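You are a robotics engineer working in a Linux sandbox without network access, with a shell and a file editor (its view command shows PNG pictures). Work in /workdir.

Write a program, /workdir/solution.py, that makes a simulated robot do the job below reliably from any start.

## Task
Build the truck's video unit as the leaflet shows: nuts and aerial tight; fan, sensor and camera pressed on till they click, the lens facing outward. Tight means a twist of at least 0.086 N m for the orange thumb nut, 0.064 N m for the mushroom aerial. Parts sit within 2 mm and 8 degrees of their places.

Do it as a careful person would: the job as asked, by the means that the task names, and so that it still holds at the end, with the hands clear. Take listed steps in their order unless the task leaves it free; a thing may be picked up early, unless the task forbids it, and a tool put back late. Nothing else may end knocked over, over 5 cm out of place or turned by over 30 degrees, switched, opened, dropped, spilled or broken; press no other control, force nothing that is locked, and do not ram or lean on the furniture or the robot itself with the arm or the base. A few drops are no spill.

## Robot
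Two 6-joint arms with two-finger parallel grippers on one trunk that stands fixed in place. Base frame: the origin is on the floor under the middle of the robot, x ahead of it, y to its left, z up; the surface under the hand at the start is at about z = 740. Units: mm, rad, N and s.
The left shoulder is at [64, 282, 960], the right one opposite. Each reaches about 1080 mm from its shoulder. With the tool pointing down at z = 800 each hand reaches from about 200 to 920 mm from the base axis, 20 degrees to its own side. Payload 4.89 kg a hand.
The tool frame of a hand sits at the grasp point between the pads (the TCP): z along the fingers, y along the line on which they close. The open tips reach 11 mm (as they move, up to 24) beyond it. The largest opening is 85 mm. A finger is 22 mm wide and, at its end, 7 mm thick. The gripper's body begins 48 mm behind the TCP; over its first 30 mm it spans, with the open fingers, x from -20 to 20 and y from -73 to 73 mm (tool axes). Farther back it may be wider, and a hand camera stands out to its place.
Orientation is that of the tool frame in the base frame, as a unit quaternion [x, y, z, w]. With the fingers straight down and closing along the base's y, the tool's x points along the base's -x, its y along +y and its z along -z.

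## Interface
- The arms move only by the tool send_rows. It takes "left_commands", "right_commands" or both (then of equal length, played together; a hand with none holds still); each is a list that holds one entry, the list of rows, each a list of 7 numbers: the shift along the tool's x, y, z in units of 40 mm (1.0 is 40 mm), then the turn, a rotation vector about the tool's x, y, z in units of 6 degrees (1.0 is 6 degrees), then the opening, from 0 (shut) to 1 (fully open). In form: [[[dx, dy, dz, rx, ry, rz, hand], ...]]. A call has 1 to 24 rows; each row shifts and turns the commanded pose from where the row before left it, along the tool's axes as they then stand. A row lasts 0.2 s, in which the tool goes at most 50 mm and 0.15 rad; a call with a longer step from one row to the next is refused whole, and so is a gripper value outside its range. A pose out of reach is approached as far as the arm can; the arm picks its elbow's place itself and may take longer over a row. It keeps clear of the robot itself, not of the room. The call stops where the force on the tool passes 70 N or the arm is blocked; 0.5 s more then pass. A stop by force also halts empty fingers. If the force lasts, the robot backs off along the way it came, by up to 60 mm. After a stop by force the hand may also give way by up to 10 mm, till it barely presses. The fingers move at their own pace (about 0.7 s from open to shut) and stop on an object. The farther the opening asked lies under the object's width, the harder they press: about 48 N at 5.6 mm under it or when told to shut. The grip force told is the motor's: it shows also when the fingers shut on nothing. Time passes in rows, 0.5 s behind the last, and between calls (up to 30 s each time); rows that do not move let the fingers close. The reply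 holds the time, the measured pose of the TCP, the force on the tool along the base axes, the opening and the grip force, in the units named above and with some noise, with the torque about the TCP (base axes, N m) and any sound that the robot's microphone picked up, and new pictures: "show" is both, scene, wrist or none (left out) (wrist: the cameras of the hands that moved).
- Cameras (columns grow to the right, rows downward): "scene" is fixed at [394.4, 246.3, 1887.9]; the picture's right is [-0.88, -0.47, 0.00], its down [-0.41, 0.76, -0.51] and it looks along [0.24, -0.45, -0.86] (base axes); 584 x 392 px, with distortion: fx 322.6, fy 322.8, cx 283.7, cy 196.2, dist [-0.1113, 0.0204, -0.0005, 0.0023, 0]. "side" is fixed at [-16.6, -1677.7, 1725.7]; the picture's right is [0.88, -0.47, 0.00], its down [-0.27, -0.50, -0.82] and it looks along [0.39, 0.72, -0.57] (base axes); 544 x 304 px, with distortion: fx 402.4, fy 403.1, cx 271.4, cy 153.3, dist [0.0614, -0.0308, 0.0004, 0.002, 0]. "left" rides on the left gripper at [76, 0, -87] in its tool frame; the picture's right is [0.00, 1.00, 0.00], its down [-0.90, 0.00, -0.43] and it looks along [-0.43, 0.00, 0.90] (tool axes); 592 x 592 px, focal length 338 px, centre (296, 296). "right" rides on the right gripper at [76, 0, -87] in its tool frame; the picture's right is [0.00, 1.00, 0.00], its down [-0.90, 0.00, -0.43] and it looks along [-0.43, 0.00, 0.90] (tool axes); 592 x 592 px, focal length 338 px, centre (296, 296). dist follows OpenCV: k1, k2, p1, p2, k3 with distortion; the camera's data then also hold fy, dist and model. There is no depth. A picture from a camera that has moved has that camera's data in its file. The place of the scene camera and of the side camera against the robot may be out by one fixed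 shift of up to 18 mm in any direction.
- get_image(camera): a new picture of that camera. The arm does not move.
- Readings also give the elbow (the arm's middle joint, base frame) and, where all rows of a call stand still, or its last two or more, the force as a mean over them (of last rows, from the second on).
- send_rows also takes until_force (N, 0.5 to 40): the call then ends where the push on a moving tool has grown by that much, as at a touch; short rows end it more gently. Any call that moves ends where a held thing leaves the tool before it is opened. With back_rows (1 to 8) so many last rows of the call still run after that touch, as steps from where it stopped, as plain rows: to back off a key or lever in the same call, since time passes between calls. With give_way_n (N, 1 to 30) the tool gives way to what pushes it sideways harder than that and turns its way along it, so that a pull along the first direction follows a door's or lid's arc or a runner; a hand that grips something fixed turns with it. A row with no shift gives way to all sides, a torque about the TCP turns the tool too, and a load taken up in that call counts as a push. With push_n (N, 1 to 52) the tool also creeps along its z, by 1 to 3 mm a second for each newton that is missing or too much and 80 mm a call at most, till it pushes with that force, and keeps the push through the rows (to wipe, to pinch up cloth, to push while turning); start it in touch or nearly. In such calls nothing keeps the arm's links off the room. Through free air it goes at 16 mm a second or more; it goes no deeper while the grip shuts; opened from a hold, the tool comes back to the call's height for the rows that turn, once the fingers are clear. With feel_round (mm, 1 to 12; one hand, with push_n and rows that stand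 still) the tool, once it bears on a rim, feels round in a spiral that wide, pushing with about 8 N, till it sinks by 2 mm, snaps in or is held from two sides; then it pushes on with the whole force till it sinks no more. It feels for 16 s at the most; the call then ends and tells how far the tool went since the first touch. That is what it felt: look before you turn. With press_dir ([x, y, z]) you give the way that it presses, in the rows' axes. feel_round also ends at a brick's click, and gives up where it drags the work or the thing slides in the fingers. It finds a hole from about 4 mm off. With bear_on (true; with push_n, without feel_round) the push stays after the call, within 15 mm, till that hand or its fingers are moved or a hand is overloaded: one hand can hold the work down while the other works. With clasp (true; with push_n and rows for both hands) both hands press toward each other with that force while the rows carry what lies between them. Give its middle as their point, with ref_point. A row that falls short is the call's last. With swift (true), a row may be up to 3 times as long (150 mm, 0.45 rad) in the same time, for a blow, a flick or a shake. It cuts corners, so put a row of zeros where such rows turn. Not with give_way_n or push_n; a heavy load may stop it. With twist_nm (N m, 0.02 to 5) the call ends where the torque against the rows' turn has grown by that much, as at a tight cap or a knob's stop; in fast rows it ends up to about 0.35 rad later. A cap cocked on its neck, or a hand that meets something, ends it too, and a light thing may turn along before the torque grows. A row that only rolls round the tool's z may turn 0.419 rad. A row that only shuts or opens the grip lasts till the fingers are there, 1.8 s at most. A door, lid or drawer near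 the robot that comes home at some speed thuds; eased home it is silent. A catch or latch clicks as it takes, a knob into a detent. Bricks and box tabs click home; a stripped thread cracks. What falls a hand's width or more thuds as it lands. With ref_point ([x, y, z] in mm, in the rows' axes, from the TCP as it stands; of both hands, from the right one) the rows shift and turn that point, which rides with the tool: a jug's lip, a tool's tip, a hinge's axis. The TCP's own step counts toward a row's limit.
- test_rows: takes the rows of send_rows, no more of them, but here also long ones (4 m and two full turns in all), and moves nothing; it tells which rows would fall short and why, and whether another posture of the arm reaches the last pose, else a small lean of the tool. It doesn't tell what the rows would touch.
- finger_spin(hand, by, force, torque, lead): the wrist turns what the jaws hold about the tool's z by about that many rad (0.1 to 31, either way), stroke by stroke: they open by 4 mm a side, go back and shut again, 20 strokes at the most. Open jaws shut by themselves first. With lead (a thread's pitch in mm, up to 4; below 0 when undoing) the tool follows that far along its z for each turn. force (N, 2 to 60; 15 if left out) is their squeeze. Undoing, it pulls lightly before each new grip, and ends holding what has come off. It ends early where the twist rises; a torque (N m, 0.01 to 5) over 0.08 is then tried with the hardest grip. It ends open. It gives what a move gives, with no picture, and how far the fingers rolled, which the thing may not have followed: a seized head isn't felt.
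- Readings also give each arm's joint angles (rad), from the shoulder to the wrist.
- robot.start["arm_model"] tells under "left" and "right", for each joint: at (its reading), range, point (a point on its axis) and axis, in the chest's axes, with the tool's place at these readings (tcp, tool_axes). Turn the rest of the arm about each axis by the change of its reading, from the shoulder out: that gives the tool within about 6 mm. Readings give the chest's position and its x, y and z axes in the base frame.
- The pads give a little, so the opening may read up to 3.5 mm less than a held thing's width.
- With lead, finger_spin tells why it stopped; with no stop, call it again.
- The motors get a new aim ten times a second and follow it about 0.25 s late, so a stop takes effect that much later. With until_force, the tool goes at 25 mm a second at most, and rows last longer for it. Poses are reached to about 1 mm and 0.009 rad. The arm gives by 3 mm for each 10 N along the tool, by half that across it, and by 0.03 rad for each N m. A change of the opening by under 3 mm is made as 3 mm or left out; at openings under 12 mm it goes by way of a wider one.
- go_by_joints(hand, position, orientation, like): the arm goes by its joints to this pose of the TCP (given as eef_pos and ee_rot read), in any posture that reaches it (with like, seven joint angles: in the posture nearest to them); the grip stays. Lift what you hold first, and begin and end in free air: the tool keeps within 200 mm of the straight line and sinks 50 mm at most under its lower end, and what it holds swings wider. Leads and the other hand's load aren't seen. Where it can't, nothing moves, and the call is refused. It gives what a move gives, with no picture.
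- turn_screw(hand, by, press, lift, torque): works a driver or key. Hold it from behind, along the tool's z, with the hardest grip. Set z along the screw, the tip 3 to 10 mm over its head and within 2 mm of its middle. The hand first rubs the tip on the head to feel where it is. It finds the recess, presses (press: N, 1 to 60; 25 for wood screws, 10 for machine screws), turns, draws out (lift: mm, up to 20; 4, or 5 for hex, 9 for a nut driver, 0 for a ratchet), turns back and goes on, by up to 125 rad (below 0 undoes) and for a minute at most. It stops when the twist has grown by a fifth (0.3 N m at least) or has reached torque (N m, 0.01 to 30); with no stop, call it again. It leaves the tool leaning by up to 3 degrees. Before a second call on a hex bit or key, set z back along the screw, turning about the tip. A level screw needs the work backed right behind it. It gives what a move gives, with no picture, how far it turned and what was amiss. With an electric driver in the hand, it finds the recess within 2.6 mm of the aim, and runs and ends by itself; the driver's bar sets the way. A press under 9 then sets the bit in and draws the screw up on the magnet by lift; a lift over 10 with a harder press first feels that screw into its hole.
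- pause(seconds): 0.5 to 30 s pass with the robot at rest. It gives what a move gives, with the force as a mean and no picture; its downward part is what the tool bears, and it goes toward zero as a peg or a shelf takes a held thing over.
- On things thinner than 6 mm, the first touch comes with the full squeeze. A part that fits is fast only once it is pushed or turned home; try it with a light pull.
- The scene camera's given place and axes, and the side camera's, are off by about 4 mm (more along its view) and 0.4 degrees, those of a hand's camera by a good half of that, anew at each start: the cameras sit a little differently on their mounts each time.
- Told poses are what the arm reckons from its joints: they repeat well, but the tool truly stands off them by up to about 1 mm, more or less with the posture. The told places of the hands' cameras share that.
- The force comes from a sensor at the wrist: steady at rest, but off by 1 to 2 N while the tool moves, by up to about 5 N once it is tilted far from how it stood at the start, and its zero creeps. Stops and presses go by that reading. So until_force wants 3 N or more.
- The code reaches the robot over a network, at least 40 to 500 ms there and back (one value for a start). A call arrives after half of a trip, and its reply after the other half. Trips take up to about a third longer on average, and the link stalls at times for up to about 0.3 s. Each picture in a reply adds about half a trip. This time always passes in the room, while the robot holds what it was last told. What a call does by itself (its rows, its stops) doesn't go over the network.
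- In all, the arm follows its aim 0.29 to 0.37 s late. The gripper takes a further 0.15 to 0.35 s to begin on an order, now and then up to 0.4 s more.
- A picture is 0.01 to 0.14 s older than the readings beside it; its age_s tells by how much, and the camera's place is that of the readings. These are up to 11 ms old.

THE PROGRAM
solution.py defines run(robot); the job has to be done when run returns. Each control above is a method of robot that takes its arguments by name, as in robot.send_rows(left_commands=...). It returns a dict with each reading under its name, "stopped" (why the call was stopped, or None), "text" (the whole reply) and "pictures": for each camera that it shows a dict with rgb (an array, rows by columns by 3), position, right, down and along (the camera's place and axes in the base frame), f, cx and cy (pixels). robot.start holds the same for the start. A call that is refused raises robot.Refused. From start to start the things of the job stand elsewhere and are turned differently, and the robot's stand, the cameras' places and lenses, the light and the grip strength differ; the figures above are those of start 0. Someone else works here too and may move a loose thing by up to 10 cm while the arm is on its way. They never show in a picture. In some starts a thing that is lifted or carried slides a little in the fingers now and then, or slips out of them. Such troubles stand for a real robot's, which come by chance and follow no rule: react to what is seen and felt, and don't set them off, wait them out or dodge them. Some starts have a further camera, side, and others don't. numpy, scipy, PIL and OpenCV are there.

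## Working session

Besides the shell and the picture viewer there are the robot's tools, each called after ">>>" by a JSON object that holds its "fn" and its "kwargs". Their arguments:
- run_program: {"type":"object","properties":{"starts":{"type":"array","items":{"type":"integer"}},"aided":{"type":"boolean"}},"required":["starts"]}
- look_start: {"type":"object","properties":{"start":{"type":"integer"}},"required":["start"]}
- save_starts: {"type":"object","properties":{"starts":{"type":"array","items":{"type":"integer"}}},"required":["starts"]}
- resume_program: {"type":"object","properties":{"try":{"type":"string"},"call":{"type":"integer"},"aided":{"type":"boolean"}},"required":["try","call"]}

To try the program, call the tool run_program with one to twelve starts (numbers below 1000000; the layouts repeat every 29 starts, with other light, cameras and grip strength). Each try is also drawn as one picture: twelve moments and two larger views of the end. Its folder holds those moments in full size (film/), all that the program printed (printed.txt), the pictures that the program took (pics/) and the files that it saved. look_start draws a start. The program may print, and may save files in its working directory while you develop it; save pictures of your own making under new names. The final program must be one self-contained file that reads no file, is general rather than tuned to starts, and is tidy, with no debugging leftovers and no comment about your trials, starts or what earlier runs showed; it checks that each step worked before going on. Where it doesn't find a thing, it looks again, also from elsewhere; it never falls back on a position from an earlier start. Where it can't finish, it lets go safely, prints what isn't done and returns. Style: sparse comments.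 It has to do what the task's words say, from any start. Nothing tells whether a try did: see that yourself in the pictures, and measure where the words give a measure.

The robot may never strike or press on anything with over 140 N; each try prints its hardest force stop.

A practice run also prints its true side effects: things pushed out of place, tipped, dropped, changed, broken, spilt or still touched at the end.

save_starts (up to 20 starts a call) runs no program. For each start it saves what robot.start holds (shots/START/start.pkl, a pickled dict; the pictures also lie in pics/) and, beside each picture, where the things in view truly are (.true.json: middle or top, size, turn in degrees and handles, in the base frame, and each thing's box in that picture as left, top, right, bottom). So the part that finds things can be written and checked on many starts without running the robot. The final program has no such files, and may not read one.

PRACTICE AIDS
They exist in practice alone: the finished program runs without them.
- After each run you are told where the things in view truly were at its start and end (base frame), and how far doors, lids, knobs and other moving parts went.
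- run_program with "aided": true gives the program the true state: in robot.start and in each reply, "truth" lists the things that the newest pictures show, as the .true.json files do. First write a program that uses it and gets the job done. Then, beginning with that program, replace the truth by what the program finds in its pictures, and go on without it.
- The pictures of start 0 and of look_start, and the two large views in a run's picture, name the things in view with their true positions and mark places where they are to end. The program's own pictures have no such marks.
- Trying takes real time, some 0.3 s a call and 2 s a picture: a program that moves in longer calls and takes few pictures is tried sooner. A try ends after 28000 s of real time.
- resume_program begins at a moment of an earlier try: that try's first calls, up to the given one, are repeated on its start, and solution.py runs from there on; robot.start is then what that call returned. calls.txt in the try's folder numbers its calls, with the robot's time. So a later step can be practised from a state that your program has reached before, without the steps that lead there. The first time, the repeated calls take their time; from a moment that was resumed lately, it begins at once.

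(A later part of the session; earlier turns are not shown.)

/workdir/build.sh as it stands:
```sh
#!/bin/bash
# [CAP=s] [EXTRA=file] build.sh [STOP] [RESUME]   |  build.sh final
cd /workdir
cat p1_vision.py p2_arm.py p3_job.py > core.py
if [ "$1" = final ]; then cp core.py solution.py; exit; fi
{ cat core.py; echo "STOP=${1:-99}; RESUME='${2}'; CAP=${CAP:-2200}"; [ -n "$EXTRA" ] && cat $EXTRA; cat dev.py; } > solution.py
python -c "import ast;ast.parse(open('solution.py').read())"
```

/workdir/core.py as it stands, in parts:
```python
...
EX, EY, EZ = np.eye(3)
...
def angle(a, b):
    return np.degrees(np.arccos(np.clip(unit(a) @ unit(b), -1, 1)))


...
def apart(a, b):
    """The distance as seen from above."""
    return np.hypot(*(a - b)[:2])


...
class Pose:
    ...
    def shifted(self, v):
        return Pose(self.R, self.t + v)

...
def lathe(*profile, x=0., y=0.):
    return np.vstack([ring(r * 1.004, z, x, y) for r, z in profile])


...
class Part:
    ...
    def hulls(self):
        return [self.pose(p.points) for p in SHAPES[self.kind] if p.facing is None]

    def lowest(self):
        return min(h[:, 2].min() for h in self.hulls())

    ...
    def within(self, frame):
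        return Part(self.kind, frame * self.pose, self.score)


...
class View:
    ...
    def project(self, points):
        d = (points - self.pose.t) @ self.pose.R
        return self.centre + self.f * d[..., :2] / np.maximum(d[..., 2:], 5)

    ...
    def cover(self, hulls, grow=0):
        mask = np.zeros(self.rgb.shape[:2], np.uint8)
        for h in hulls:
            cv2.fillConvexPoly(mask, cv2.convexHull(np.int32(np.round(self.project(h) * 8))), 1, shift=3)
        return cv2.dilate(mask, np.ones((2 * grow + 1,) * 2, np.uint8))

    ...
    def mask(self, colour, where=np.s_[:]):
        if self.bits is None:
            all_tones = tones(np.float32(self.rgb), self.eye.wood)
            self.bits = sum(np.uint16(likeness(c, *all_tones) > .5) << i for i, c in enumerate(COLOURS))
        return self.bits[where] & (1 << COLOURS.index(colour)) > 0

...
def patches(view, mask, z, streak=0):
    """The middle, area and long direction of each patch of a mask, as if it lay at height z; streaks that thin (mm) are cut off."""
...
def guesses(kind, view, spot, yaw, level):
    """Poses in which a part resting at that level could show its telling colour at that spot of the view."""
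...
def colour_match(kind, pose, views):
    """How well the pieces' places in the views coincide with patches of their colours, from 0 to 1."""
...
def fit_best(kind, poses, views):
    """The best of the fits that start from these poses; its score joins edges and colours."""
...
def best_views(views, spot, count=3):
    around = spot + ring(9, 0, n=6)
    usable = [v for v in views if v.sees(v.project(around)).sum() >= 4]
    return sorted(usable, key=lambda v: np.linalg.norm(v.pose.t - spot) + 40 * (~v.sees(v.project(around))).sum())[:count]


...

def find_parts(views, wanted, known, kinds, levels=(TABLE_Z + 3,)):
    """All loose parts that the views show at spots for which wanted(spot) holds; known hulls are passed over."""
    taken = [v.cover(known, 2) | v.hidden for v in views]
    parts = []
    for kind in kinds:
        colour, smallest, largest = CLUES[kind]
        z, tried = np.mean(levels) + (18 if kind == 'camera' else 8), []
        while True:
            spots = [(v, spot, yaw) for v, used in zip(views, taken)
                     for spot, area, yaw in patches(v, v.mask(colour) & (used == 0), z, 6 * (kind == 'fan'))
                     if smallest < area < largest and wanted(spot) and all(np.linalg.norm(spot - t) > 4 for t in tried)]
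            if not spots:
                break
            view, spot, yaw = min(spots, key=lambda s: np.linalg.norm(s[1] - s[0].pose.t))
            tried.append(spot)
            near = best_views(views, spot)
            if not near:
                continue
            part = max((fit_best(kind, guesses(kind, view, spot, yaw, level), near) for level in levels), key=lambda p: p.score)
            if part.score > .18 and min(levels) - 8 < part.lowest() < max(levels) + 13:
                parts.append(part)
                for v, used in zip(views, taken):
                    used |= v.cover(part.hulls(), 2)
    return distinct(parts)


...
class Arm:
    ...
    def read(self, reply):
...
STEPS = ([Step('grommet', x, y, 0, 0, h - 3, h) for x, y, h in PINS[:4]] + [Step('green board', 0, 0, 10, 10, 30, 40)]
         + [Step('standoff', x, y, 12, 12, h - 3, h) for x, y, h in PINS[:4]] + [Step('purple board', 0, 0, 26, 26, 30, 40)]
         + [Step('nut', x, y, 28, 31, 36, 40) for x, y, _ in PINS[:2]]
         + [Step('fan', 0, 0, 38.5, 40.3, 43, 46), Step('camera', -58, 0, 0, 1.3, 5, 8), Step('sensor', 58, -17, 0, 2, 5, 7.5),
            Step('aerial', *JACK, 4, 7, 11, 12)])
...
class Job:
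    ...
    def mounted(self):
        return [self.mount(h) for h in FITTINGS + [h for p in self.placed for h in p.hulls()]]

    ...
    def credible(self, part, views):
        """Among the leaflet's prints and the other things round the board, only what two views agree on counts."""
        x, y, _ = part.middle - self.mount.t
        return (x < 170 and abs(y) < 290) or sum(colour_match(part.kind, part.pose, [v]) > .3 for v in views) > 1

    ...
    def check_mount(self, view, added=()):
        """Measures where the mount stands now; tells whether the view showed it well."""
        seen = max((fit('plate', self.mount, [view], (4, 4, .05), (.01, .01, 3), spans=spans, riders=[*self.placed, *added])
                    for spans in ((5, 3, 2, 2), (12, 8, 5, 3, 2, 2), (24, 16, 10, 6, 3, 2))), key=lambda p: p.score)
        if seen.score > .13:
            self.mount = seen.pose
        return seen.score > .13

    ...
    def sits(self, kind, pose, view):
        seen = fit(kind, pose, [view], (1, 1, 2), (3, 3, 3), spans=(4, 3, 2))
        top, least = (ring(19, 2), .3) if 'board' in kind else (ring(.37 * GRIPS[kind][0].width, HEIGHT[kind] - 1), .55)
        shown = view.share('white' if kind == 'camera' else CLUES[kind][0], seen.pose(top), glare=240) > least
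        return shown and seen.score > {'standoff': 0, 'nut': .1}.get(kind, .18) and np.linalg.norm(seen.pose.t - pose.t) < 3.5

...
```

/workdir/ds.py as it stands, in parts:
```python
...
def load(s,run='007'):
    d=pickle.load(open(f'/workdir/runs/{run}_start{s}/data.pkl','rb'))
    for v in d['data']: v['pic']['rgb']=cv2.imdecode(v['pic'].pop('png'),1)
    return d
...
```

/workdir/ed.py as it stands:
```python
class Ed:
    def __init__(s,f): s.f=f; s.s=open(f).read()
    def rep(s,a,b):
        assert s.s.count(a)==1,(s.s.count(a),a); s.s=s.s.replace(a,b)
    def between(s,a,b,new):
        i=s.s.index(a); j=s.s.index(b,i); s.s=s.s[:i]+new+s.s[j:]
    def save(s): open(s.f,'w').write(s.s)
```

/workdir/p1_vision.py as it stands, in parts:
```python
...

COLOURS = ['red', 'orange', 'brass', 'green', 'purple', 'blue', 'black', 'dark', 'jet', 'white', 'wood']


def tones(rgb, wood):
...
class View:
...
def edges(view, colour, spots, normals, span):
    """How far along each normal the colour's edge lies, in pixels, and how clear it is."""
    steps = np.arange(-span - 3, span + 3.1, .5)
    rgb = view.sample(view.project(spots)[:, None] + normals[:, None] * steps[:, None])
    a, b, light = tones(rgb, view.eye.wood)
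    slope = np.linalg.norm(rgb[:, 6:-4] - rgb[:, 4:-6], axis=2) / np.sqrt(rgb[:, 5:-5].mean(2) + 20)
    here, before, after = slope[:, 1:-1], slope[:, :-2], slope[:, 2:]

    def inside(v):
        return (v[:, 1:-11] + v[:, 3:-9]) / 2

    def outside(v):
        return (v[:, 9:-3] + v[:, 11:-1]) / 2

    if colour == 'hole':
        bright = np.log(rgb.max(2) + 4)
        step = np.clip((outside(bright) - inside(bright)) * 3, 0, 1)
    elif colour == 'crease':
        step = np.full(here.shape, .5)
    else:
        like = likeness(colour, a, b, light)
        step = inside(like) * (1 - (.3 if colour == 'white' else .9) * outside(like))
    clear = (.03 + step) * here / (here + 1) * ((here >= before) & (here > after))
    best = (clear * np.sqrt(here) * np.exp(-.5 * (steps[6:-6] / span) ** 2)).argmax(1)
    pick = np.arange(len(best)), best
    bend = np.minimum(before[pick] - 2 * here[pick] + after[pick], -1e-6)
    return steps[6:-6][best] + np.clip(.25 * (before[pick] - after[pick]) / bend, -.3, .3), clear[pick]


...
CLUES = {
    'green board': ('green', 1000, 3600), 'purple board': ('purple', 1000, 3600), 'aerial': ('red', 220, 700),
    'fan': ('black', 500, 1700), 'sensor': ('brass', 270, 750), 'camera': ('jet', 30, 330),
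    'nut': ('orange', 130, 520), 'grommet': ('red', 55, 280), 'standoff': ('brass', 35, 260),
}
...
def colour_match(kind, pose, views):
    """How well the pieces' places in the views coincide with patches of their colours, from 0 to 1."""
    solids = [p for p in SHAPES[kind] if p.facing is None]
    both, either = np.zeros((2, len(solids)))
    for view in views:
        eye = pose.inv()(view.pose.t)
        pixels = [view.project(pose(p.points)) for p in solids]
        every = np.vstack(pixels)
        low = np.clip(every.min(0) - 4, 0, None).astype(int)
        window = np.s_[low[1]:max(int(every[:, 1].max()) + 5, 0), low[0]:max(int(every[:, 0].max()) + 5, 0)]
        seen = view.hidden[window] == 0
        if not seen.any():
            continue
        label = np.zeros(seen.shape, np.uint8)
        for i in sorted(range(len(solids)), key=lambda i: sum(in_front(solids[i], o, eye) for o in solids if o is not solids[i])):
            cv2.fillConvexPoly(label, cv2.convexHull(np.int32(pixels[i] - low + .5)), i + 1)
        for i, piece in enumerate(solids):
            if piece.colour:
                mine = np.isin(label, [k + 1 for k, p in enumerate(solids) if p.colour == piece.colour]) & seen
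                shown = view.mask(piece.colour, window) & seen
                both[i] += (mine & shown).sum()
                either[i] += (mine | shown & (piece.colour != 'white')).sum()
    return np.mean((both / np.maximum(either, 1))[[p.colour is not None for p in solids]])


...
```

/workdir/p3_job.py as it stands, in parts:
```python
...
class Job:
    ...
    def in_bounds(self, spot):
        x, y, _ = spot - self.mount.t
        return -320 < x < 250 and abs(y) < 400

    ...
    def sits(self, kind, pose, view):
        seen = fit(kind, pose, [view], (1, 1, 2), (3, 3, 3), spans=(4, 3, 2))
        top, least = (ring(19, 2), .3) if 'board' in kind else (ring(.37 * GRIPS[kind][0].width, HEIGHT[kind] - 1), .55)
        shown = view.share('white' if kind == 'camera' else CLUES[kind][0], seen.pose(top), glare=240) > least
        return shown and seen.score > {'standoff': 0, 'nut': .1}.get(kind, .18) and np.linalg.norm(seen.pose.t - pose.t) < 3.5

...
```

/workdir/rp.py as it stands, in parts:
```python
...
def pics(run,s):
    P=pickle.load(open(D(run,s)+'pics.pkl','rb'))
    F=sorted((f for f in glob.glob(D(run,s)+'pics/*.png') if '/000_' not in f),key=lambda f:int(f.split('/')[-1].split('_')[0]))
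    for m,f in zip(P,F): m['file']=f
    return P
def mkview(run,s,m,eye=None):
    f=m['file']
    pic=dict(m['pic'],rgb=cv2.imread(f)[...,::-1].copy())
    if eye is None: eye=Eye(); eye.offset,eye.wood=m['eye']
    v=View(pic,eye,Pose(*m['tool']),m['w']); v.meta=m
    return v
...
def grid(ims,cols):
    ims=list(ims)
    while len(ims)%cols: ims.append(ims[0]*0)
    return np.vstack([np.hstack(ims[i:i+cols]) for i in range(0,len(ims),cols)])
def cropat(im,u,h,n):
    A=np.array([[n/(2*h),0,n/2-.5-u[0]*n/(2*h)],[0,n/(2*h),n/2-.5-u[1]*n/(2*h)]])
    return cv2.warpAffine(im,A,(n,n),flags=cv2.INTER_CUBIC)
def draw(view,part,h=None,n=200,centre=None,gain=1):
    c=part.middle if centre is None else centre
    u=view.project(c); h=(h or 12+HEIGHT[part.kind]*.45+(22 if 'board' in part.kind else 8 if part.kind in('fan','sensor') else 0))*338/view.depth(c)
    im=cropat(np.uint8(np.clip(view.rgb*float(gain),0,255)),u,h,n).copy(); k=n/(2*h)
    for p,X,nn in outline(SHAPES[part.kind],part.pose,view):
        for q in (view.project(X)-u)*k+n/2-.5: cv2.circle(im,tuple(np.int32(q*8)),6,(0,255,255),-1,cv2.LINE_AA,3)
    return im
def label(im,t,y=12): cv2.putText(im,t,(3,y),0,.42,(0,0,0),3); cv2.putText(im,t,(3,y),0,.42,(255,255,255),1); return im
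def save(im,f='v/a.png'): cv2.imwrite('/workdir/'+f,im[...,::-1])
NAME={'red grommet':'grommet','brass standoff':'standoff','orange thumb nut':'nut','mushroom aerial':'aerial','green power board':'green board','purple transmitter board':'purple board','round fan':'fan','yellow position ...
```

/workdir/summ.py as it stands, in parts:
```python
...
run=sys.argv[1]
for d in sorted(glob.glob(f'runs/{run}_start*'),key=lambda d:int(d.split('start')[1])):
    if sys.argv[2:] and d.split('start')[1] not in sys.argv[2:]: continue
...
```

View /workdir/v/a.png

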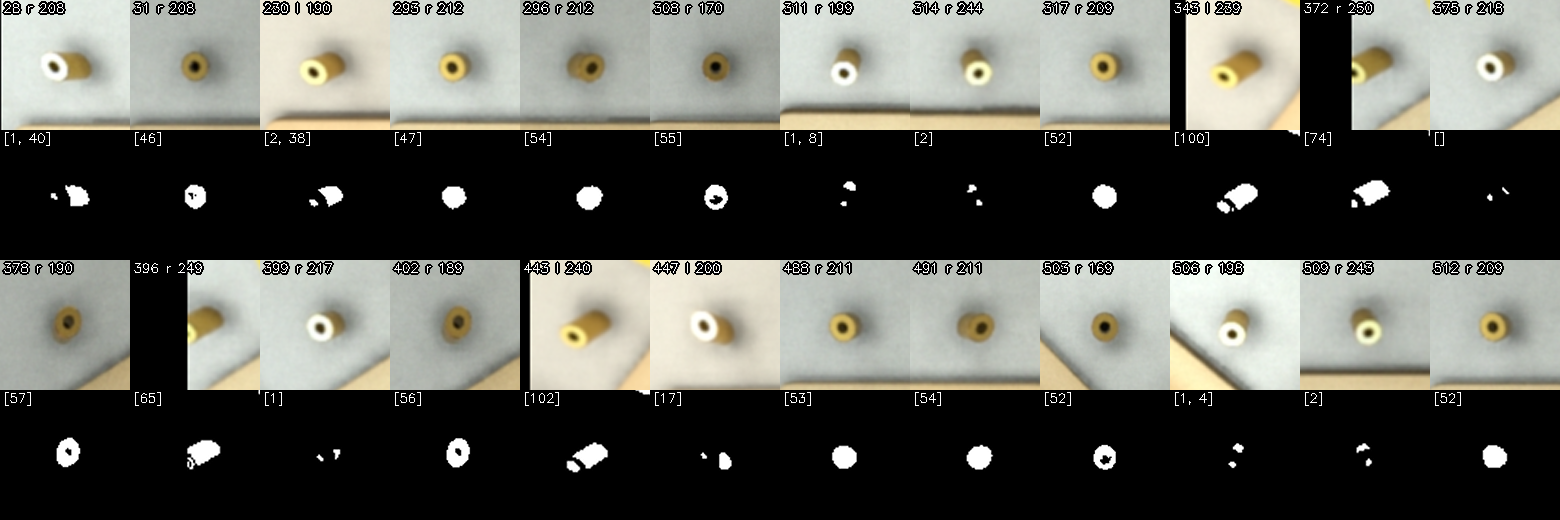

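```bash
cd /workdir; cat > a1.py <<'E'
from rp import *
c=np.array([581,-163,747.])
P={m['n']:m for m in pics('020',96)}
ims=[]
for ns in ([25,28,31,34],[290,293,296,299,302,305],[308,311],[314,317],[372,375,378],[503,506],[509,512]):
    views=[mkview('020',96,P[n]) for n in ns if n in P]
    near=best_views(views,c)
    for v in views:
        for spot,area,yaw in patches(v,v.mask('brass')&(v.hidden==0),751):
            if apart(spot,c)<20 and area>35:
                p=fit_best('standoff',guesses('standoff',v,spot,yaw,743),near)
                cm=colour_match('standoff',p.pose,near)
                print(ns,v.meta['n'],p.middle,p.axis,'score %.2f colour %.2f edge %.2f'%(p.score,cm,p.score/cm**.5),p.lowest())
                last=p
    ims+=[label(draw(w,last),str(w.meta['n'])) for w in near]
save(grid(ims[:16],8))
E
python a1.py
```

```text
[25, 28, 31, 34] 28 [ 581.51 -160.49  745.73] [-0.02  0.58  0.81] score 0.11 colour 0.37 edge 0.18 737.1112202374295
[25, 28, 31, 34] 31 [ 581.54 -163.72  744.88] [0.01 0.1  1.  ] score 0.16 colour 0.38 edge 0.26 737.4169793609583
[290, 293, 296, 299, 302, 305] 293 [ 581.69 -164.58  747.92] [-0.01  0.24  0.97] score 0.21 colour 0.45 edge 0.32 739.9093351744958
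[290, 293, 296, 299, 302, 305] 296 [ 582.13 -164.15  747.59] [-0.09  0.18  0.98] score 0.22 colour 0.46 edge 0.33 739.7364762774127
[308, 311] 308 [ 582.04 -162.78  745.21] [-0.09  0.01  1.  ] score 0.15 colour 0.34 edge 0.25 737.7589950708356
[314, 317] 317 [ 582.08 -164.8   745.58] [-0.02  0.28  0.96] score 0.14 colour 0.32 edge 0.24 737.4508123762455
[372, 375, 378] 372 [ 581.52 -157.97  748.72] [ 0.01  0.67 -0.75] score 0.11 colour 0.27 edge 0.21 740.1580063272525
[372, 375, 378] 378 [ 581.37 -162.08  748.  ] [ 0.04 -0.15  0.99] score 0.17 colour 0.36 edge 0.28 740.3032778553775
[503, 506] 503 [ 581.6  -162.6   746.15] [-0.02 -0.    1.  ] score 0.13 colour 0.32 edge 0.22 739.039056252953
[509, 512] 512 [ 582.   -164.35  745.17] [-0.03  0.18  0.98] score 0.14 colour 0.36 edge 0.24 737.375568609667
```

View /workdir/v/a.png

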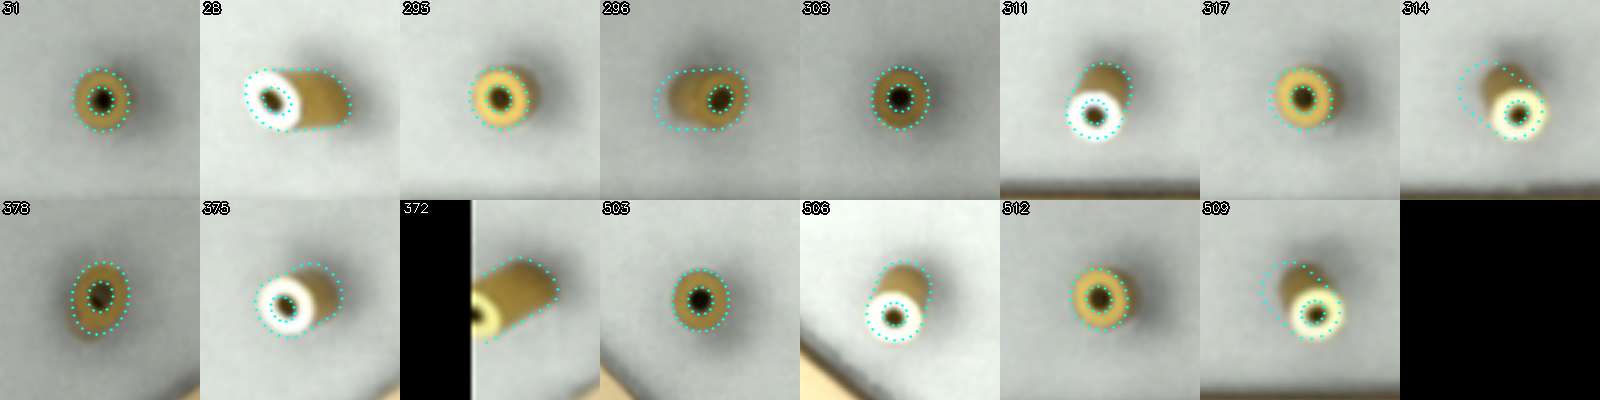

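```bash
cd /workdir; cat fp.py; cat > b1.py <<'E'
# b1.py TAG RUNs : standoff scores (true / false) over the recorded groups of views
from rp import *
import sys, itertools
tag=sys.argv[1]; out=[]
import core
src=open('core.py').read().replace('part.score > .18 and min(levels)','part.score > .08 and min(levels)')
ns={}; exec(src,ns)
for run in sys.argv[2:]:
  for d in sorted(glob.glob(f'runs/{run}_start*')):
    s=int(d.split('start')[1]); P=[m for m in pics(run,s) if 'file' in m and len(m['placed'])<=8]
    groups=[]
    for m in P:
        if m['ctx'][-1:]==['inspect'] or m['ctx'][-1:]==['search']:
            if groups and groups[-1][-1]['ctx']==m['ctx'] and m['n']-groups[-1][-1]['n']<=4 and len(groups[-1])<(2 if m['ctx'][-1]=='inspect' else 6): groups[-1].append(m)
            else: groups.append([m])
    for g in groups[:22]:
        views=[]
        for m in g:
            eye=ns['Eye'](); eye.offset,eye.wood=m['eye']
            views.append(ns['View'](dict(m['pic'],rgb=cv2.imread(m['file'])[...,::-1].copy()),eye,ns['Pose'](*m['tool']),m['w']))
        job=object.__new__(ns['Job']); job.mount=ns['Pose'](*m['mount']); job.placed=[ns['Part'](k,ns['Pose'](R,t)) for k,R,t in m['placed']]
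        T=[t for x in g for t in x['truth']]
        known=job.mounted()+[np.array(t['centre'])+lathe((13,-7),(13,7)) for t in T if 'sensor' in t['name']]
        for p in ns['find_parts'](views,job.in_bounds,known,['standoff']):
            t=min(T,key=lambda t:np.linalg.norm(p.middle-t['centre'])-3*('standoff' in t['name']))
            e=np.linalg.norm(p.middle-t['centre'])
            out.append((run,s,m['n'],t['name'] if e<(6 if 'standoff' in t['name'] else 40) else 'none',p.score,e,abs(min(angle(p.axis,EZ),angle(p.axis,-EZ))-min(t['tilt'],180-t['tilt'])),job.credible(p,views),p.middle-job.mount.t))
pickle.dump(out,open(f'/tmp/b1_{tag}.pkl','wb'))
E
cat > c1.py <<'E'
import pickle,sys,numpy as np,collections
for tag in sys.argv[1:]:
    o=sum((pickle.load(open(f'/tmp/b1_{tag}{k}.pkl','rb')) for k in 'ab'),[])
    t=np.array([r[4:7] for r in o if 'standoff' in r[3]])
    print(tag,'true',len(t),'score pct',np.percentile(t[:,0],[2,5,10,25,50]).round(2),'>.18:',(t[:,0]>.18).sum(),'err',np.percentile(t[t[:,0]>.18,1],[50,90,99]).round(1),'tilt err',np.percentile(t[t[:,0]>.18,2],[50,90,99]).round(0))
    for th in (.12,.15,.18,.22): print('  false >',th,dict(collections.Counter(r[3] for r in o if 'standoff' not in r[3] and r[4]>th and r[7])))
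E
time (python b1.py olda 020 & python b1.py oldb 019; wait); python c1.py old
```

```text
# fp.py RUN...: false and true detections in the notes
from rp import *
import sys,collections
R=re.compile(r'<([a-z ]+) ([-\d.]+) ([-\d.]+) ([-\d.]+) ax\[([^\]]*)\] s([\d.]+) low([\d.]+)>')
true=collections.defaultdict(list); false=collections.defaultdict(list)
for run in sys.argv[1:]:
  for d in glob.glob('runs/%s_start*'%run):
    s=int(d.split('start')[1]); P={m['n']:m for m in pickle.load(open(d+'/pics.pkl','rb'))}; recent=[]
    for l in open(d+'/log.txt'):
        g=re.match(r'\s+#(\d+) picture',l)
        if g and int(g.group(1)) in P: recent=(recent+[P[int(g.group(1))]])[-7:]
        if '< note' in l:
            T=[t for m in recent for t in m['truth'] or []]; M=recent[-1]['mount'][1]
            for k,x,y,z,ax,sc,low in R.findall(l):
                c=np.array([x,y,z],float); ok=any(NAME.get(t['name'])==k and np.linalg.norm(c-t['centre'])<16 for t in T)
                (true if ok else false)[k].append((float(sc),run,s,recent[-1]['n'],recent[-1]['ctx'][-1],(c-M).round().tolist(),float(low),round(np.degrees(np.arccos(np.clip(float(ax.split()[2]),-1,1))))))
for k in CLUES:
    sc=np.array([t[0] for t in true[k]]); print(k,'true',len(sc),np.percentile(sc,[0,1,5,25,50]),'false',len(false[k]))
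    seen=set()
    for f in sorted(false[k],reverse=True):
        key=(f[1],f[2],round(f[5][0]/15),round(f[5][1]/15))
        if key not in seen and len(seen)<12: seen.add(key); print('    ',f)Traceback (most recent call last):
  File "/workdir/b1.py", line 27, in <module>
    out.append((run,s,m['n'],t['name'] if e<(6 if 'standoff' in t['name'] else 40) else 'none',p.score,e,abs(min(angle(p.axis,EZ),angle(p.axis,-EZ))-min(t['tilt'],180-t['tilt'])),job.credible(p,views),p.middle-job.mount.t))
                                                                                                                                                         ~^^^^^^^^
KeyError: 'tilt'

real	0m24.964s
user	0m36.148s
sys	0m1.244s
Traceback (most recent call last):
  File "/workdir/c1.py", line 3, in <module>
    o=sum((pickle.load(open(f'/tmp/b1_{tag}{k}.pkl','rb')) for k in 'ab'),[])
  File "/workdir/c1.py", line 3, in <genexpr>
    o=sum((pickle.load(open(f'/tmp/b1_{tag}{k}.pkl','rb')) for k in 'ab'),[])
                       ~~~~^^^^^^^^^^^^^^^^^^^^^^^^^^^^^^
FileNotFoundError: [Errno 2] No such file or directory: '/tmp/b1_oldb.pkl'
```

```bash
cd /workdir; sed -i "s/min(t\['tilt'\],180-t\['tilt'\])/min(t.get('tilt',0),180-t.get('tilt',0))/" b1.py; time (python b1.py oldb 019); python c1.py old
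```

```text
old true 342 score pct [0.14 0.19 0.23 0.3  0.37] >.18: 327 err [1.7 4.4 5.6] tilt err [ 3. 10. 34.]
  false > 0.12 {'none': 103, 'green power board': 104, 'mushroom aerial': 128, 'orange thumb nut': 5, 'purple transmitter board': 8, 'yellow position sensor': 1, 'stopwatch': 6, 'red grommet': 2}
  false > 0.15 {'none': 98, 'mushroom aerial': 117, 'orange thumb nut': 5, 'purple transmitter board': 4, 'green power board': 44, 'yellow position sensor': 1, 'stopwatch': 4, 'red grommet': 2}
  false > 0.18 {'none': 95, 'mushroom aerial': 95, 'purple transmitter board': 3, 'green power board': 24, 'yellow position sensor': 1, 'orange thumb nut': 2, 'red grommet': 2}
  false > 0.22 {'none': 92, 'mushroom aerial': 67, 'purple transmitter board': 2, 'yellow position sensor': 1, 'green power board': 9, 'orange thumb nut': 1, 'red grommet': 1}
real	0m23.297s
user	0m22.410s
sys	0m0.731s
```

```bash
cd /workdir; cat > e1.py <<'E'
from ed import Ed
e=Ed('p1_vision.py')
e.rep("""'jet', 'white', 'wood']
""","""'jet', 'white', 'wood']
GLARE = 240  # brass that mirrors a lamp is at least this bright, whatever its hue
""")
e.rep("""        step = inside(like) * (1 - (.3""","""        own = np.maximum(like, rgb.max(2) >= GLARE) if colour == 'brass' else like
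        step = inside(own) * (1 - (.3""")
e.rep("""                both[i] += (mine & shown).sum()
""","""                glare = view.rgb[window].max(2) >= GLARE if piece.colour == 'brass' else False
                both[i] += (mine & (shown | glare)).sum()
""")
e.save()
e=Ed('p3_job.py')
e.rep("glare=240","GLARE")
e.save()
E
python e1.py; ./build.sh 99; python a1.py; (python b1.py newa 020 & python b1.py newb 019; wait); python c1.py old new
```

```text
[25, 28, 31, 34] 28 [ 581.37 -160.5   745.32] [-0.03  0.53  0.84] score 0.11 colour 0.43 edge 0.16 736.7244686467336
[25, 28, 31, 34] 31 [ 581.59 -163.78  744.98] [0.01 0.09 1.  ] score 0.27 colour 0.57 edge 0.35 737.5720786641016
[290, 293, 296, 299, 302, 305] 293 [ 581.86 -164.13  747.33] [-0.02  0.2   0.98] score 0.24 colour 0.47 edge 0.34 739.448134326537
[290, 293, 296, 299, 302, 305] 296 [ 581.95 -164.1   747.19] [-0.03  0.22  0.98] score 0.23 colour 0.47 edge 0.33 739.2702320225208
[308, 311] 308 [ 581.81 -162.64  746.23] [-0.07  0.    1.  ] score 0.23 colour 0.49 edge 0.33 738.9157040785719
[314, 317] 317 [ 582.46 -163.97  745.19] [-0.06  0.2   0.98] score 0.22 colour 0.46 edge 0.32 737.2787109659527
[372, 375, 378] 372 [ 581.51 -158.78  748.07] [0.06 1.   0.07] score 0.09 colour 0.33 edge 0.15 742.5762870566891
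[372, 375, 378] 378 [ 581.22 -161.57  747.  ] [ 0.06 -0.2   0.98] score 0.22 colour 0.46 edge 0.33 739.1159476370211
[503, 506] 503 [ 581.77 -162.45  746.99] [-0.06 -0.03  1.  ] score 0.22 colour 0.52 edge 0.31 739.686828496321
[509, 512] 512 [ 581.99 -164.3   745.08] [0.01 0.22 0.98] score 0.21 colour 0.44 edge 0.32 737.1430571227542
old true 342 score pct [0.14 0.19 0.23 0.3  0.37] >.18: 327 err [1.7 4.4 5.6] tilt err [ 3. 10. 34.]
  false > 0.12 {'none': 103, 'green power board': 104, 'mushroom aerial': 128, 'orange thumb nut': 5, 'purple transmitter board': 8, 'yellow position sensor': 1, 'stopwatch': 6, 'red grommet': 2}
  false > 0.15 {'none': 98, 'mushroom aerial': 117, 'orange thumb nut': 5, 'purple transmitter board': 4, 'green power board': 44, 'yellow position sensor': 1, 'stopwatch': 4, 'red grommet': 2}
  false > 0.18 {'none': 95, 'mushroom aerial': 95, 'purple transmitter board': 3, 'green power board': 24, 'yellow position sensor': 1, 'orange thumb nut': 2, 'red grommet': 2}
  false > 0.22 {'none': 92, 'mushroom aerial': 67, 'purple transmitter board': 2, 'yellow position sensor': 1, 'green power board': 9, 'orange thumb nut': 1, 'red grommet': 1}
new true 341 score pct [0.21 0.24 0.27 0.33 0.38] >.18: 339 err [1.6 4.3 5.6] tilt err [ 3.  9. 32.]
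  false > 0.12 {'none': 104, 'green power board': 107, 'mushroom aerial': 129, 'orange thumb nut': 8, 'purple transmitter board': 9, 'yellow position sensor': 1, 'stopwatch': 6, 'red grommet': 2}
  false > 0.15 {'none': 99, 'mushroom aerial': 117, 'orange thumb nut': 6, 'purple transmitter board': 6, 'green power board': 45, 'yellow position sensor': 1, 'stopwatch': 4, 'red grommet': 2}
  false > 0.18 {'none': 97, 'mushroom aerial': 96, 'orange thumb nut': 4, 'purple transmitter board': 3, 'green power board': 24, 'yellow position sensor': 1, 'red grommet': 2}
  false > 0.22 {'none': 93, 'mushroom aerial': 68, 'orange thumb nut': 2, 'purple transmitter board': 2, 'yellow position sensor': 1, 'green power board': 9, 'red grommet': 1}
```

```bash
cd /workdir; cat > c2.py <<'E'
import pickle,numpy as np,collections
o=sum((pickle.load(open(f'/tmp/b1_new{k}.pkl','rb')) for k in 'ab'),[])
c=collections.Counter((r[1],tuple((r[8]/10).round().astype(int))) for r in o if r[3]=='none' and r[4]>.18 and r[7])
print(c.most_common(40))
print([(r[1],r[2],round(r[5],1)) for r in o if r[3]=='none' and r[4]>.18 and r[7]][:40])
E
python c2.py
cat > a1.py <<'E'
from rp import *
import sys, collections
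stat=collections.Counter(); ims=[]
for run in sys.argv[1:]:
  for d in sorted(glob.glob(f'runs/{run}_start*')):
    s=int(d.split('start')[1])
    for m in pics(run,s):
        if m['ctx'][-1:] not in (['thread_on'],['confirm']) or not 5<=len(m['placed'])<10 or 'file' not in m: continue
        job=object.__new__(Job); job.mount=Pose(*m['mount']); job.placed=[Part(k,Pose(R,t)) for k,R,t in m['placed']]
        v=mkview(run,s,m); conf=m['ctx'][-1]=='confirm'
        if m['held']:
            held=Part(m['held'][0],Pose(*m['held'][1:]))
            v.hidden=v.hidden|v.cover(held.within(v.tool).hulls(),6)
        job.check_mount(v)
        n=len(job.placed)+conf
        for i in range(5,9):
            st=STEPS[i]; pose=job.mount*Pose(np.eye(3),[st.x,st.y,st.seat])
            lifts=range(0,int(st.entry-st.bears)-4,4) if conf and i>=n-1 else [0]
            ok=any(job.sits('standoff',pose.shifted(EZ*up),v) for up in lifts); stat[m['ctx'][-1],'there' if i<n else 'EMPTY',bool(ok)]+=1
            if ok!=(i<n): ims.append(label(cropat(v.rgb,v.project(pose(EZ*7)),40,130).copy(),'%d %d %s'%(s,m['n'],'N' if i<n else 'Y')))
for k in sorted(stat): print(k,stat[k])
if ims: save(grid(ims[:36],12))
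E
python a1.py 018 019 020
```

```text
[((103, (np.int64(10), np.int64(-23), np.int64(0))), 3), ((82, (np.int64(7), np.int64(0), np.int64(0))), 3), ((83, (np.int64(11), np.int64(-3), np.int64(0))), 3), ((86, (np.int64(14), np.int64(-5), np.int64(-1))), 3), ((90, (np.int64(5), np.int64(0), np.int64(-1))), 3), ((111, (np.int64(6), np.int64(-7), np.int64(-1))), 2), ((92, (np.int64(-7), np.int64(-3), np.int64(-1))), 2), ((97, (np.int64(-7), np.int64(-21), np.int64(-1))), 2), ((98, (np.int64(7), np.int64(6), np.int64(-1))), 2), ((98, (np.int64(-5), np.int64(-7), np.int64(-1))), 2), ((98, (np.int64(-5), np.int64(3), np.int64(-1))), 2), ((99, (np.int64(11), np.int64(-6), np.int64(-1))), 2), ((70, (np.int64(-4), np.int64(-25), np.int64(0))), 2), ((83, (np.int64(-4), np.int64(-24), np.int64(-1))), 2), ((85, (np.int64(4), np.int64(-25), np.int64(-1))), 2), ((86, (np.int64(3), np.int64(11), np.int64(-1))), 2), ((90, (np.int64(7), np.int64(-5), np.int64(-1))), 2), ((103, (np.int64(-9), np.int64(-2), np.int64(0))), 1), ((103, (np.int64(-5), np.int64(-14), np.int64(-1))), 1), ((107, (np.int64(22), np.int64(-17), np.int64(1))), 1), ((107, (np.int64(22), np.int64(-15), np.int64(1))), 1), ((111, (np.int64(8), np.int64(0), np.int64(-1))), 1), ((111, (np.int64(7), np.int64(0), np.int64(0))), 1), ((111, (np.int64(6), np.int64(-7), np.int64(0))), 1), ((111, (np.int64(7), np.int64(0), np.int64(-1))), 1), ((111, (np.int64(8), np.int64(-20), np.int64(0))), 1), ((92, (np.int64(5), np.int64(36), np.int64(0))), 1), ((93, (np.int64(4), np.int64(-23), np.int64(0))), 1), ((94, (np.int64(-10), np.int64(-21), np.int64(-1))), 1), ((95, (np.int64(11), np.int64(3), np.int64(0))), 1), ((95, (np.int64(10), np.int64(-25), np.int64(-1))), 1), ((95, (np.int64(6), np.int64(-16), np.int64(-1))), 1), ((96, (np.int64(6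), np.int64(-25), np.int64(-1))), 1), ((97, (np.int64(1), np.int64(-22), np.int64(-1))), 1), ((98, (np.int64(-6), np.int64(-6), np.int64(0))), 1), ((98, (np.int64(6), np.int64(6), np.int64(-1))), 1), ((98, (np.int64(7), np.int64(6), np.int64(0))), 1), ((98, (np.int64(-5), np.int64(-7), np.int64(0))), 1), ((98, (np.int64(-5), np.int64(-6), np.int64(0))), 1), ((98, (np.int64(-6), np.int64(3), np.int64(0))), 1)]
[(103, 72, np.float64(32.4)), (103, 72, np.float64(12.4)), (103, 172, np.float64(9.5)), (103, 215, np.float64(9.7)), (103, 221, np.float64(8.0)), (107, 174, np.float64(112.2)), (107, 333, np.float64(110.2)), (111, 90, np.float64(11.1)), (111, 90, np.float64(10.9)), (111, 145, np.float64(11.0)), (111, 171, np.float64(6.7)), (111, 198, np.float64(11.4)), (111, 198, np.float64(10.8)), (111, 254, np.float64(6.3)), (92, 122, np.float64(54.5)), (92, 154, np.float64(12.2)), (92, 241, np.float64(10.1)), (93, 72, np.float64(7.7)), (94, 72, np.float64(11.9)), (95, 97, np.float64(7.4)), (95, 176, np.float64(13.2)), (95, 215, np.float64(10.7)), (96, 230, np.float64(15.4)), (97, 118, np.float64(12.3)), (97, 131, np.float64(11.3)), (97, 165, np.float64(12.8)), (98, 72, np.float64(11.0)), (98, 72, np.float64(11.7)), (98, 92, np.float64(9.4)), (98, 92, np.float64(11.8)), (98, 92, np.float64(11.5)), (98, 120, np.float64(8.0)), (98, 120, np.float64(10.6)), (98, 177, np.float64(9.6)), (98, 177, np.float64(11.1)), (98, 217, np.float64(10.3)), (98, 242, np.float64(9.3)), (98, 271, np.float64(6.2)), (98, 271, np.float64(10.9)), (99, 72, np.float64(12.3))]
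('confirm', 'EMPTY', False) 210
('confirm', 'there', False) 130
('confirm', 'there', True) 352
('thread_on', 'EMPTY', False) 343
('thread_on', 'EMPTY', True) 6
('thread_on', 'there', False) 4
('thread_on', 'there', True) 339
```

View /workdir/v/a.png

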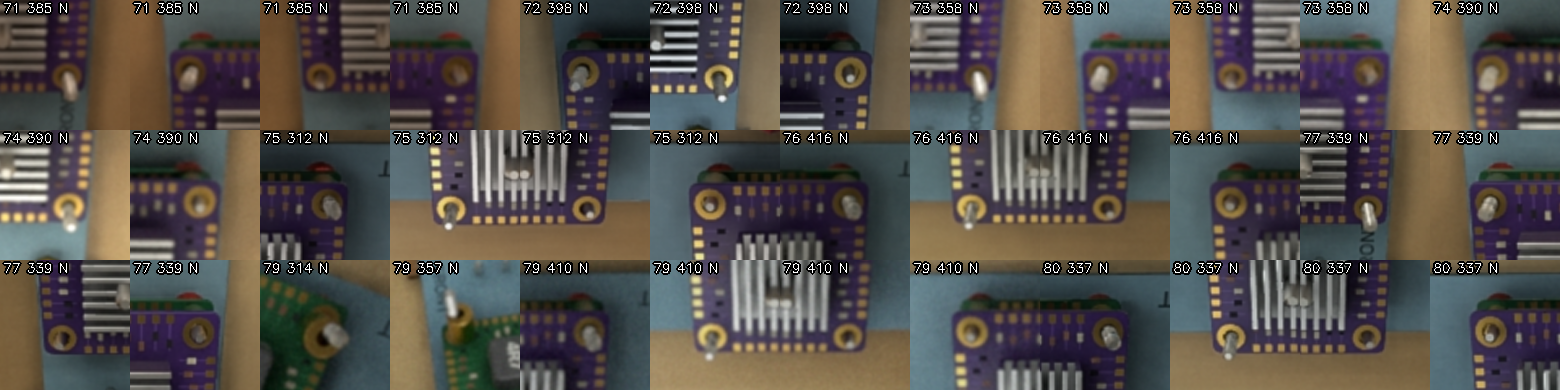

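```bash
cd /workdir; sed -i "s/        n=len(job.placed)+conf/        n=len(job.placed)+conf\n        if n>9: continue/" a1.py; python a1.py 018 019 020
```

```text
('confirm', 'EMPTY', False) 210
('confirm', 'there', False) 1
('confirm', 'there', True) 345
('thread_on', 'EMPTY', False) 343
('thread_on', 'EMPTY', True) 6
('thread_on', 'there', False) 4
('thread_on', 'there', True) 339
```

View /workdir/v/a.png

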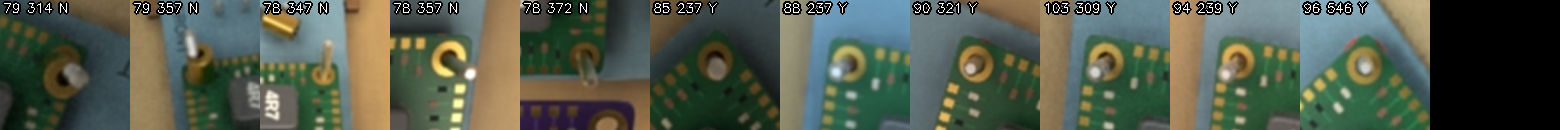

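```bash
cd /workdir; cat > b1.py <<'E'
# b1.py TAG SRC RUN : scores and errors of all kinds over recorded close views
from rp import *
import sys
tag=sys.argv[1]; out=[]
ns={}; exec(''.join(open(sys.argv[2]+f).read() for f in ('p1_vision.py','p2_arm.py','p3_job.py')),ns)
for run in sys.argv[3:]:
  for d in sorted(glob.glob(f'runs/{run}_start*')):
    s=int(d.split('start')[1]); P=[m for m in pics(run,s) if 'file' in m and m['ctx'][-1:]==['inspect']]
    for g in list(zip(P[::2],P[1::2]))[:20]:
        views=[]
        for m in g:
            eye=ns['Eye'](); eye.offset,eye.wood=m['eye']
            views.append(ns['View'](dict(m['pic'],rgb=cv2.imread(m['file'])[...,::-1].copy()),eye,ns['Pose'](*m['tool']),m['w']))
        job=object.__new__(ns['Job']); job.mount=ns['Pose'](*m['mount']); job.placed=[ns['Part'](k,ns['Pose'](R,t)) for k,R,t in m['placed']]
        T=[t for x in g for t in x['truth']]
        spot=g[0]['tool'][1]+g[0]['tool'][0]@[68,0,0]
        for p in ns['find_parts'](views,lambda q: job.in_bounds(q) and apart(q,spot)<130,job.mounted(),[k for k in CLUES if k not in('camera','fan')]):
            if not job.credible(p,views): continue
            e=min([np.linalg.norm(p.middle-t['centre']) for t in T if NAME.get(t['name'])==p.kind]+[99])
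            out.append((run,s,m['n'],p.kind,p.score,e,apart(p.middle,spot)))
for k in ('standoff','sensor','aerial'):
    t=np.array([r[4:] for r in out if r[3]==k]); ok=t[:,1]<16; c=ok&(t[:,2]<25)
    print(tag,k,'true',ok.sum(),'false',(~ok).sum(),'close',c.sum(),'score',np.percentile(t[c,0],[0,10,50]),'err',np.percentile(t[c,1],[50,90,100]))
print(tag,[r[:5] for r in out if r[5]>=16])
E
time (python b1.py old bak/ 019 020 > /tmp/o1 & python b1.py new ./ 019 020 > /tmp/o2; wait); cat /tmp/o1 /tmp/o2 | sed 's/np.float64//g' | cut -c1-900
```

```text
old standoff true 247 false 21 close 106 score [0.2  0.26 0.38] err [1.5  2.26 3.06]
old sensor true 93 false 0 close 20 score [0.32 0.33 0.41] err [1.78 2.87 3.32]
old aerial true 106 false 0 close 18 score [0.36 0.38 0.41] err [1.06 1.82 2.16]
old [('019', 70, 120, 'standoff', (0.26892050869022416)), ('019', 82, 115, 'standoff', (0.2814273405598054)), ('019', 82, 218, 'standoff', (0.2311645566099178)), ('019', 82, 580, 'standoff', (0.24474430474182554)), ('019', 84, 68, 'grommet', (0.26015569065533184)), ('019', 85, 114, 'standoff', (0.1884177687911991)), ('019', 86, 368, 'standoff', (0.45110033870147886)), ('019', 87, 571, 'standoff', (0.18252986153334344)), ('019', 88, 72, 'standoff', (0.19558917660614067)), ('019', 88, 310, 'standoff', (0.20743701946640844)), ('019', 89, 100, 'grommet', (0.18332269138083235)), ('019', 89, 124, 'standoff', (0.19545416382878866)), ('019', 89, 487, 'standoff', (0.263506142467142)), ('019', 90, 144, 'grommet', (0.3008625433637859)), ('019', 90, 144, 'standoff', (0.18959369523750888)), ('020', 107, 422, 'standoff', (0.24517710498251738)), ('020', 111, 120, 'standoff', (0.2650809002141775)), ('02
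new standoff true 254 false 22 close 110 score [0.19 0.28 0.39] err [1.48 2.26 3.06]
new sensor true 93 false 0 close 20 score [0.32 0.33 0.41] err [1.78 2.87 3.32]
new aerial true 105 false 0 close 18 score [0.36 0.37 0.41] err [1.07 1.82 2.14]
new [('019', 70, 120, 'standoff', (0.26892050869022416)), ('019', 82, 115, 'standoff', (0.2814273405598054)), ('019', 82, 218, 'standoff', (0.2311645566099178)), ('019', 82, 580, 'standoff', (0.24474430474182554)), ('019', 84, 68, 'grommet', (0.26015569065533184)), ('019', 85, 114, 'standoff', (0.1884177687911991)), ('019', 86, 368, 'standoff', (0.4496854749005062)), ('019', 87, 571, 'standoff', (0.187077796855398)), ('019', 88, 72, 'standoff', (0.19108100270563017)), ('019', 88, 310, 'standoff', (0.20743701946640844)), ('019', 89, 100, 'grommet', (0.18332269138083235)), ('019', 89, 124, 'standoff', (0.19545416382878866)), ('019', 89, 487, 'standoff', (0.263506142467142)), ('019', 90, 144, 'grommet', (0.3008625433637859)), ('019', 90, 144, 'standoff', (0.18959369523750888)), ('020', 103, 72, 'standoff', (0.1851013136229676)), ('020', 107, 422, 'standoff', (0.24517710498251738)), ('020', 
real	1m31.195s
user	2m50.506s
sys	0m4.699s
```

```bash
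cd /workdir; grep -l Traceback runs/01[4-9]*/log.txt runs/02*/log.txt | while read f; do echo $f $(grep -A40 Traceback $f | grep -E "^[A-Za-z.]*(Error|Interrupt|error)" | tail -1); done
cat > x_skip.py <<'E'

# test hook: one spacer is booked as placed without being placed
_install = Job.install
def _skip(self):
    which = 1 if round(self.mount.t[0] / 50) % 2 else 6
    if self.done == which and not getattr(self, 'skipped', 0):
        self.skipped = 1
        s = self.steps[which]
        self.placed.append(Part(s.kind, Pose(np.eye(3), [s.x, s.y, s.seat])))
        self.done += 1
        return
    return _install(self)
Job.install = _skip
E
CAP=2800 EXTRA=x_skip.py ./build.sh 99
```

```text
runs/015_start24/log.txt
```

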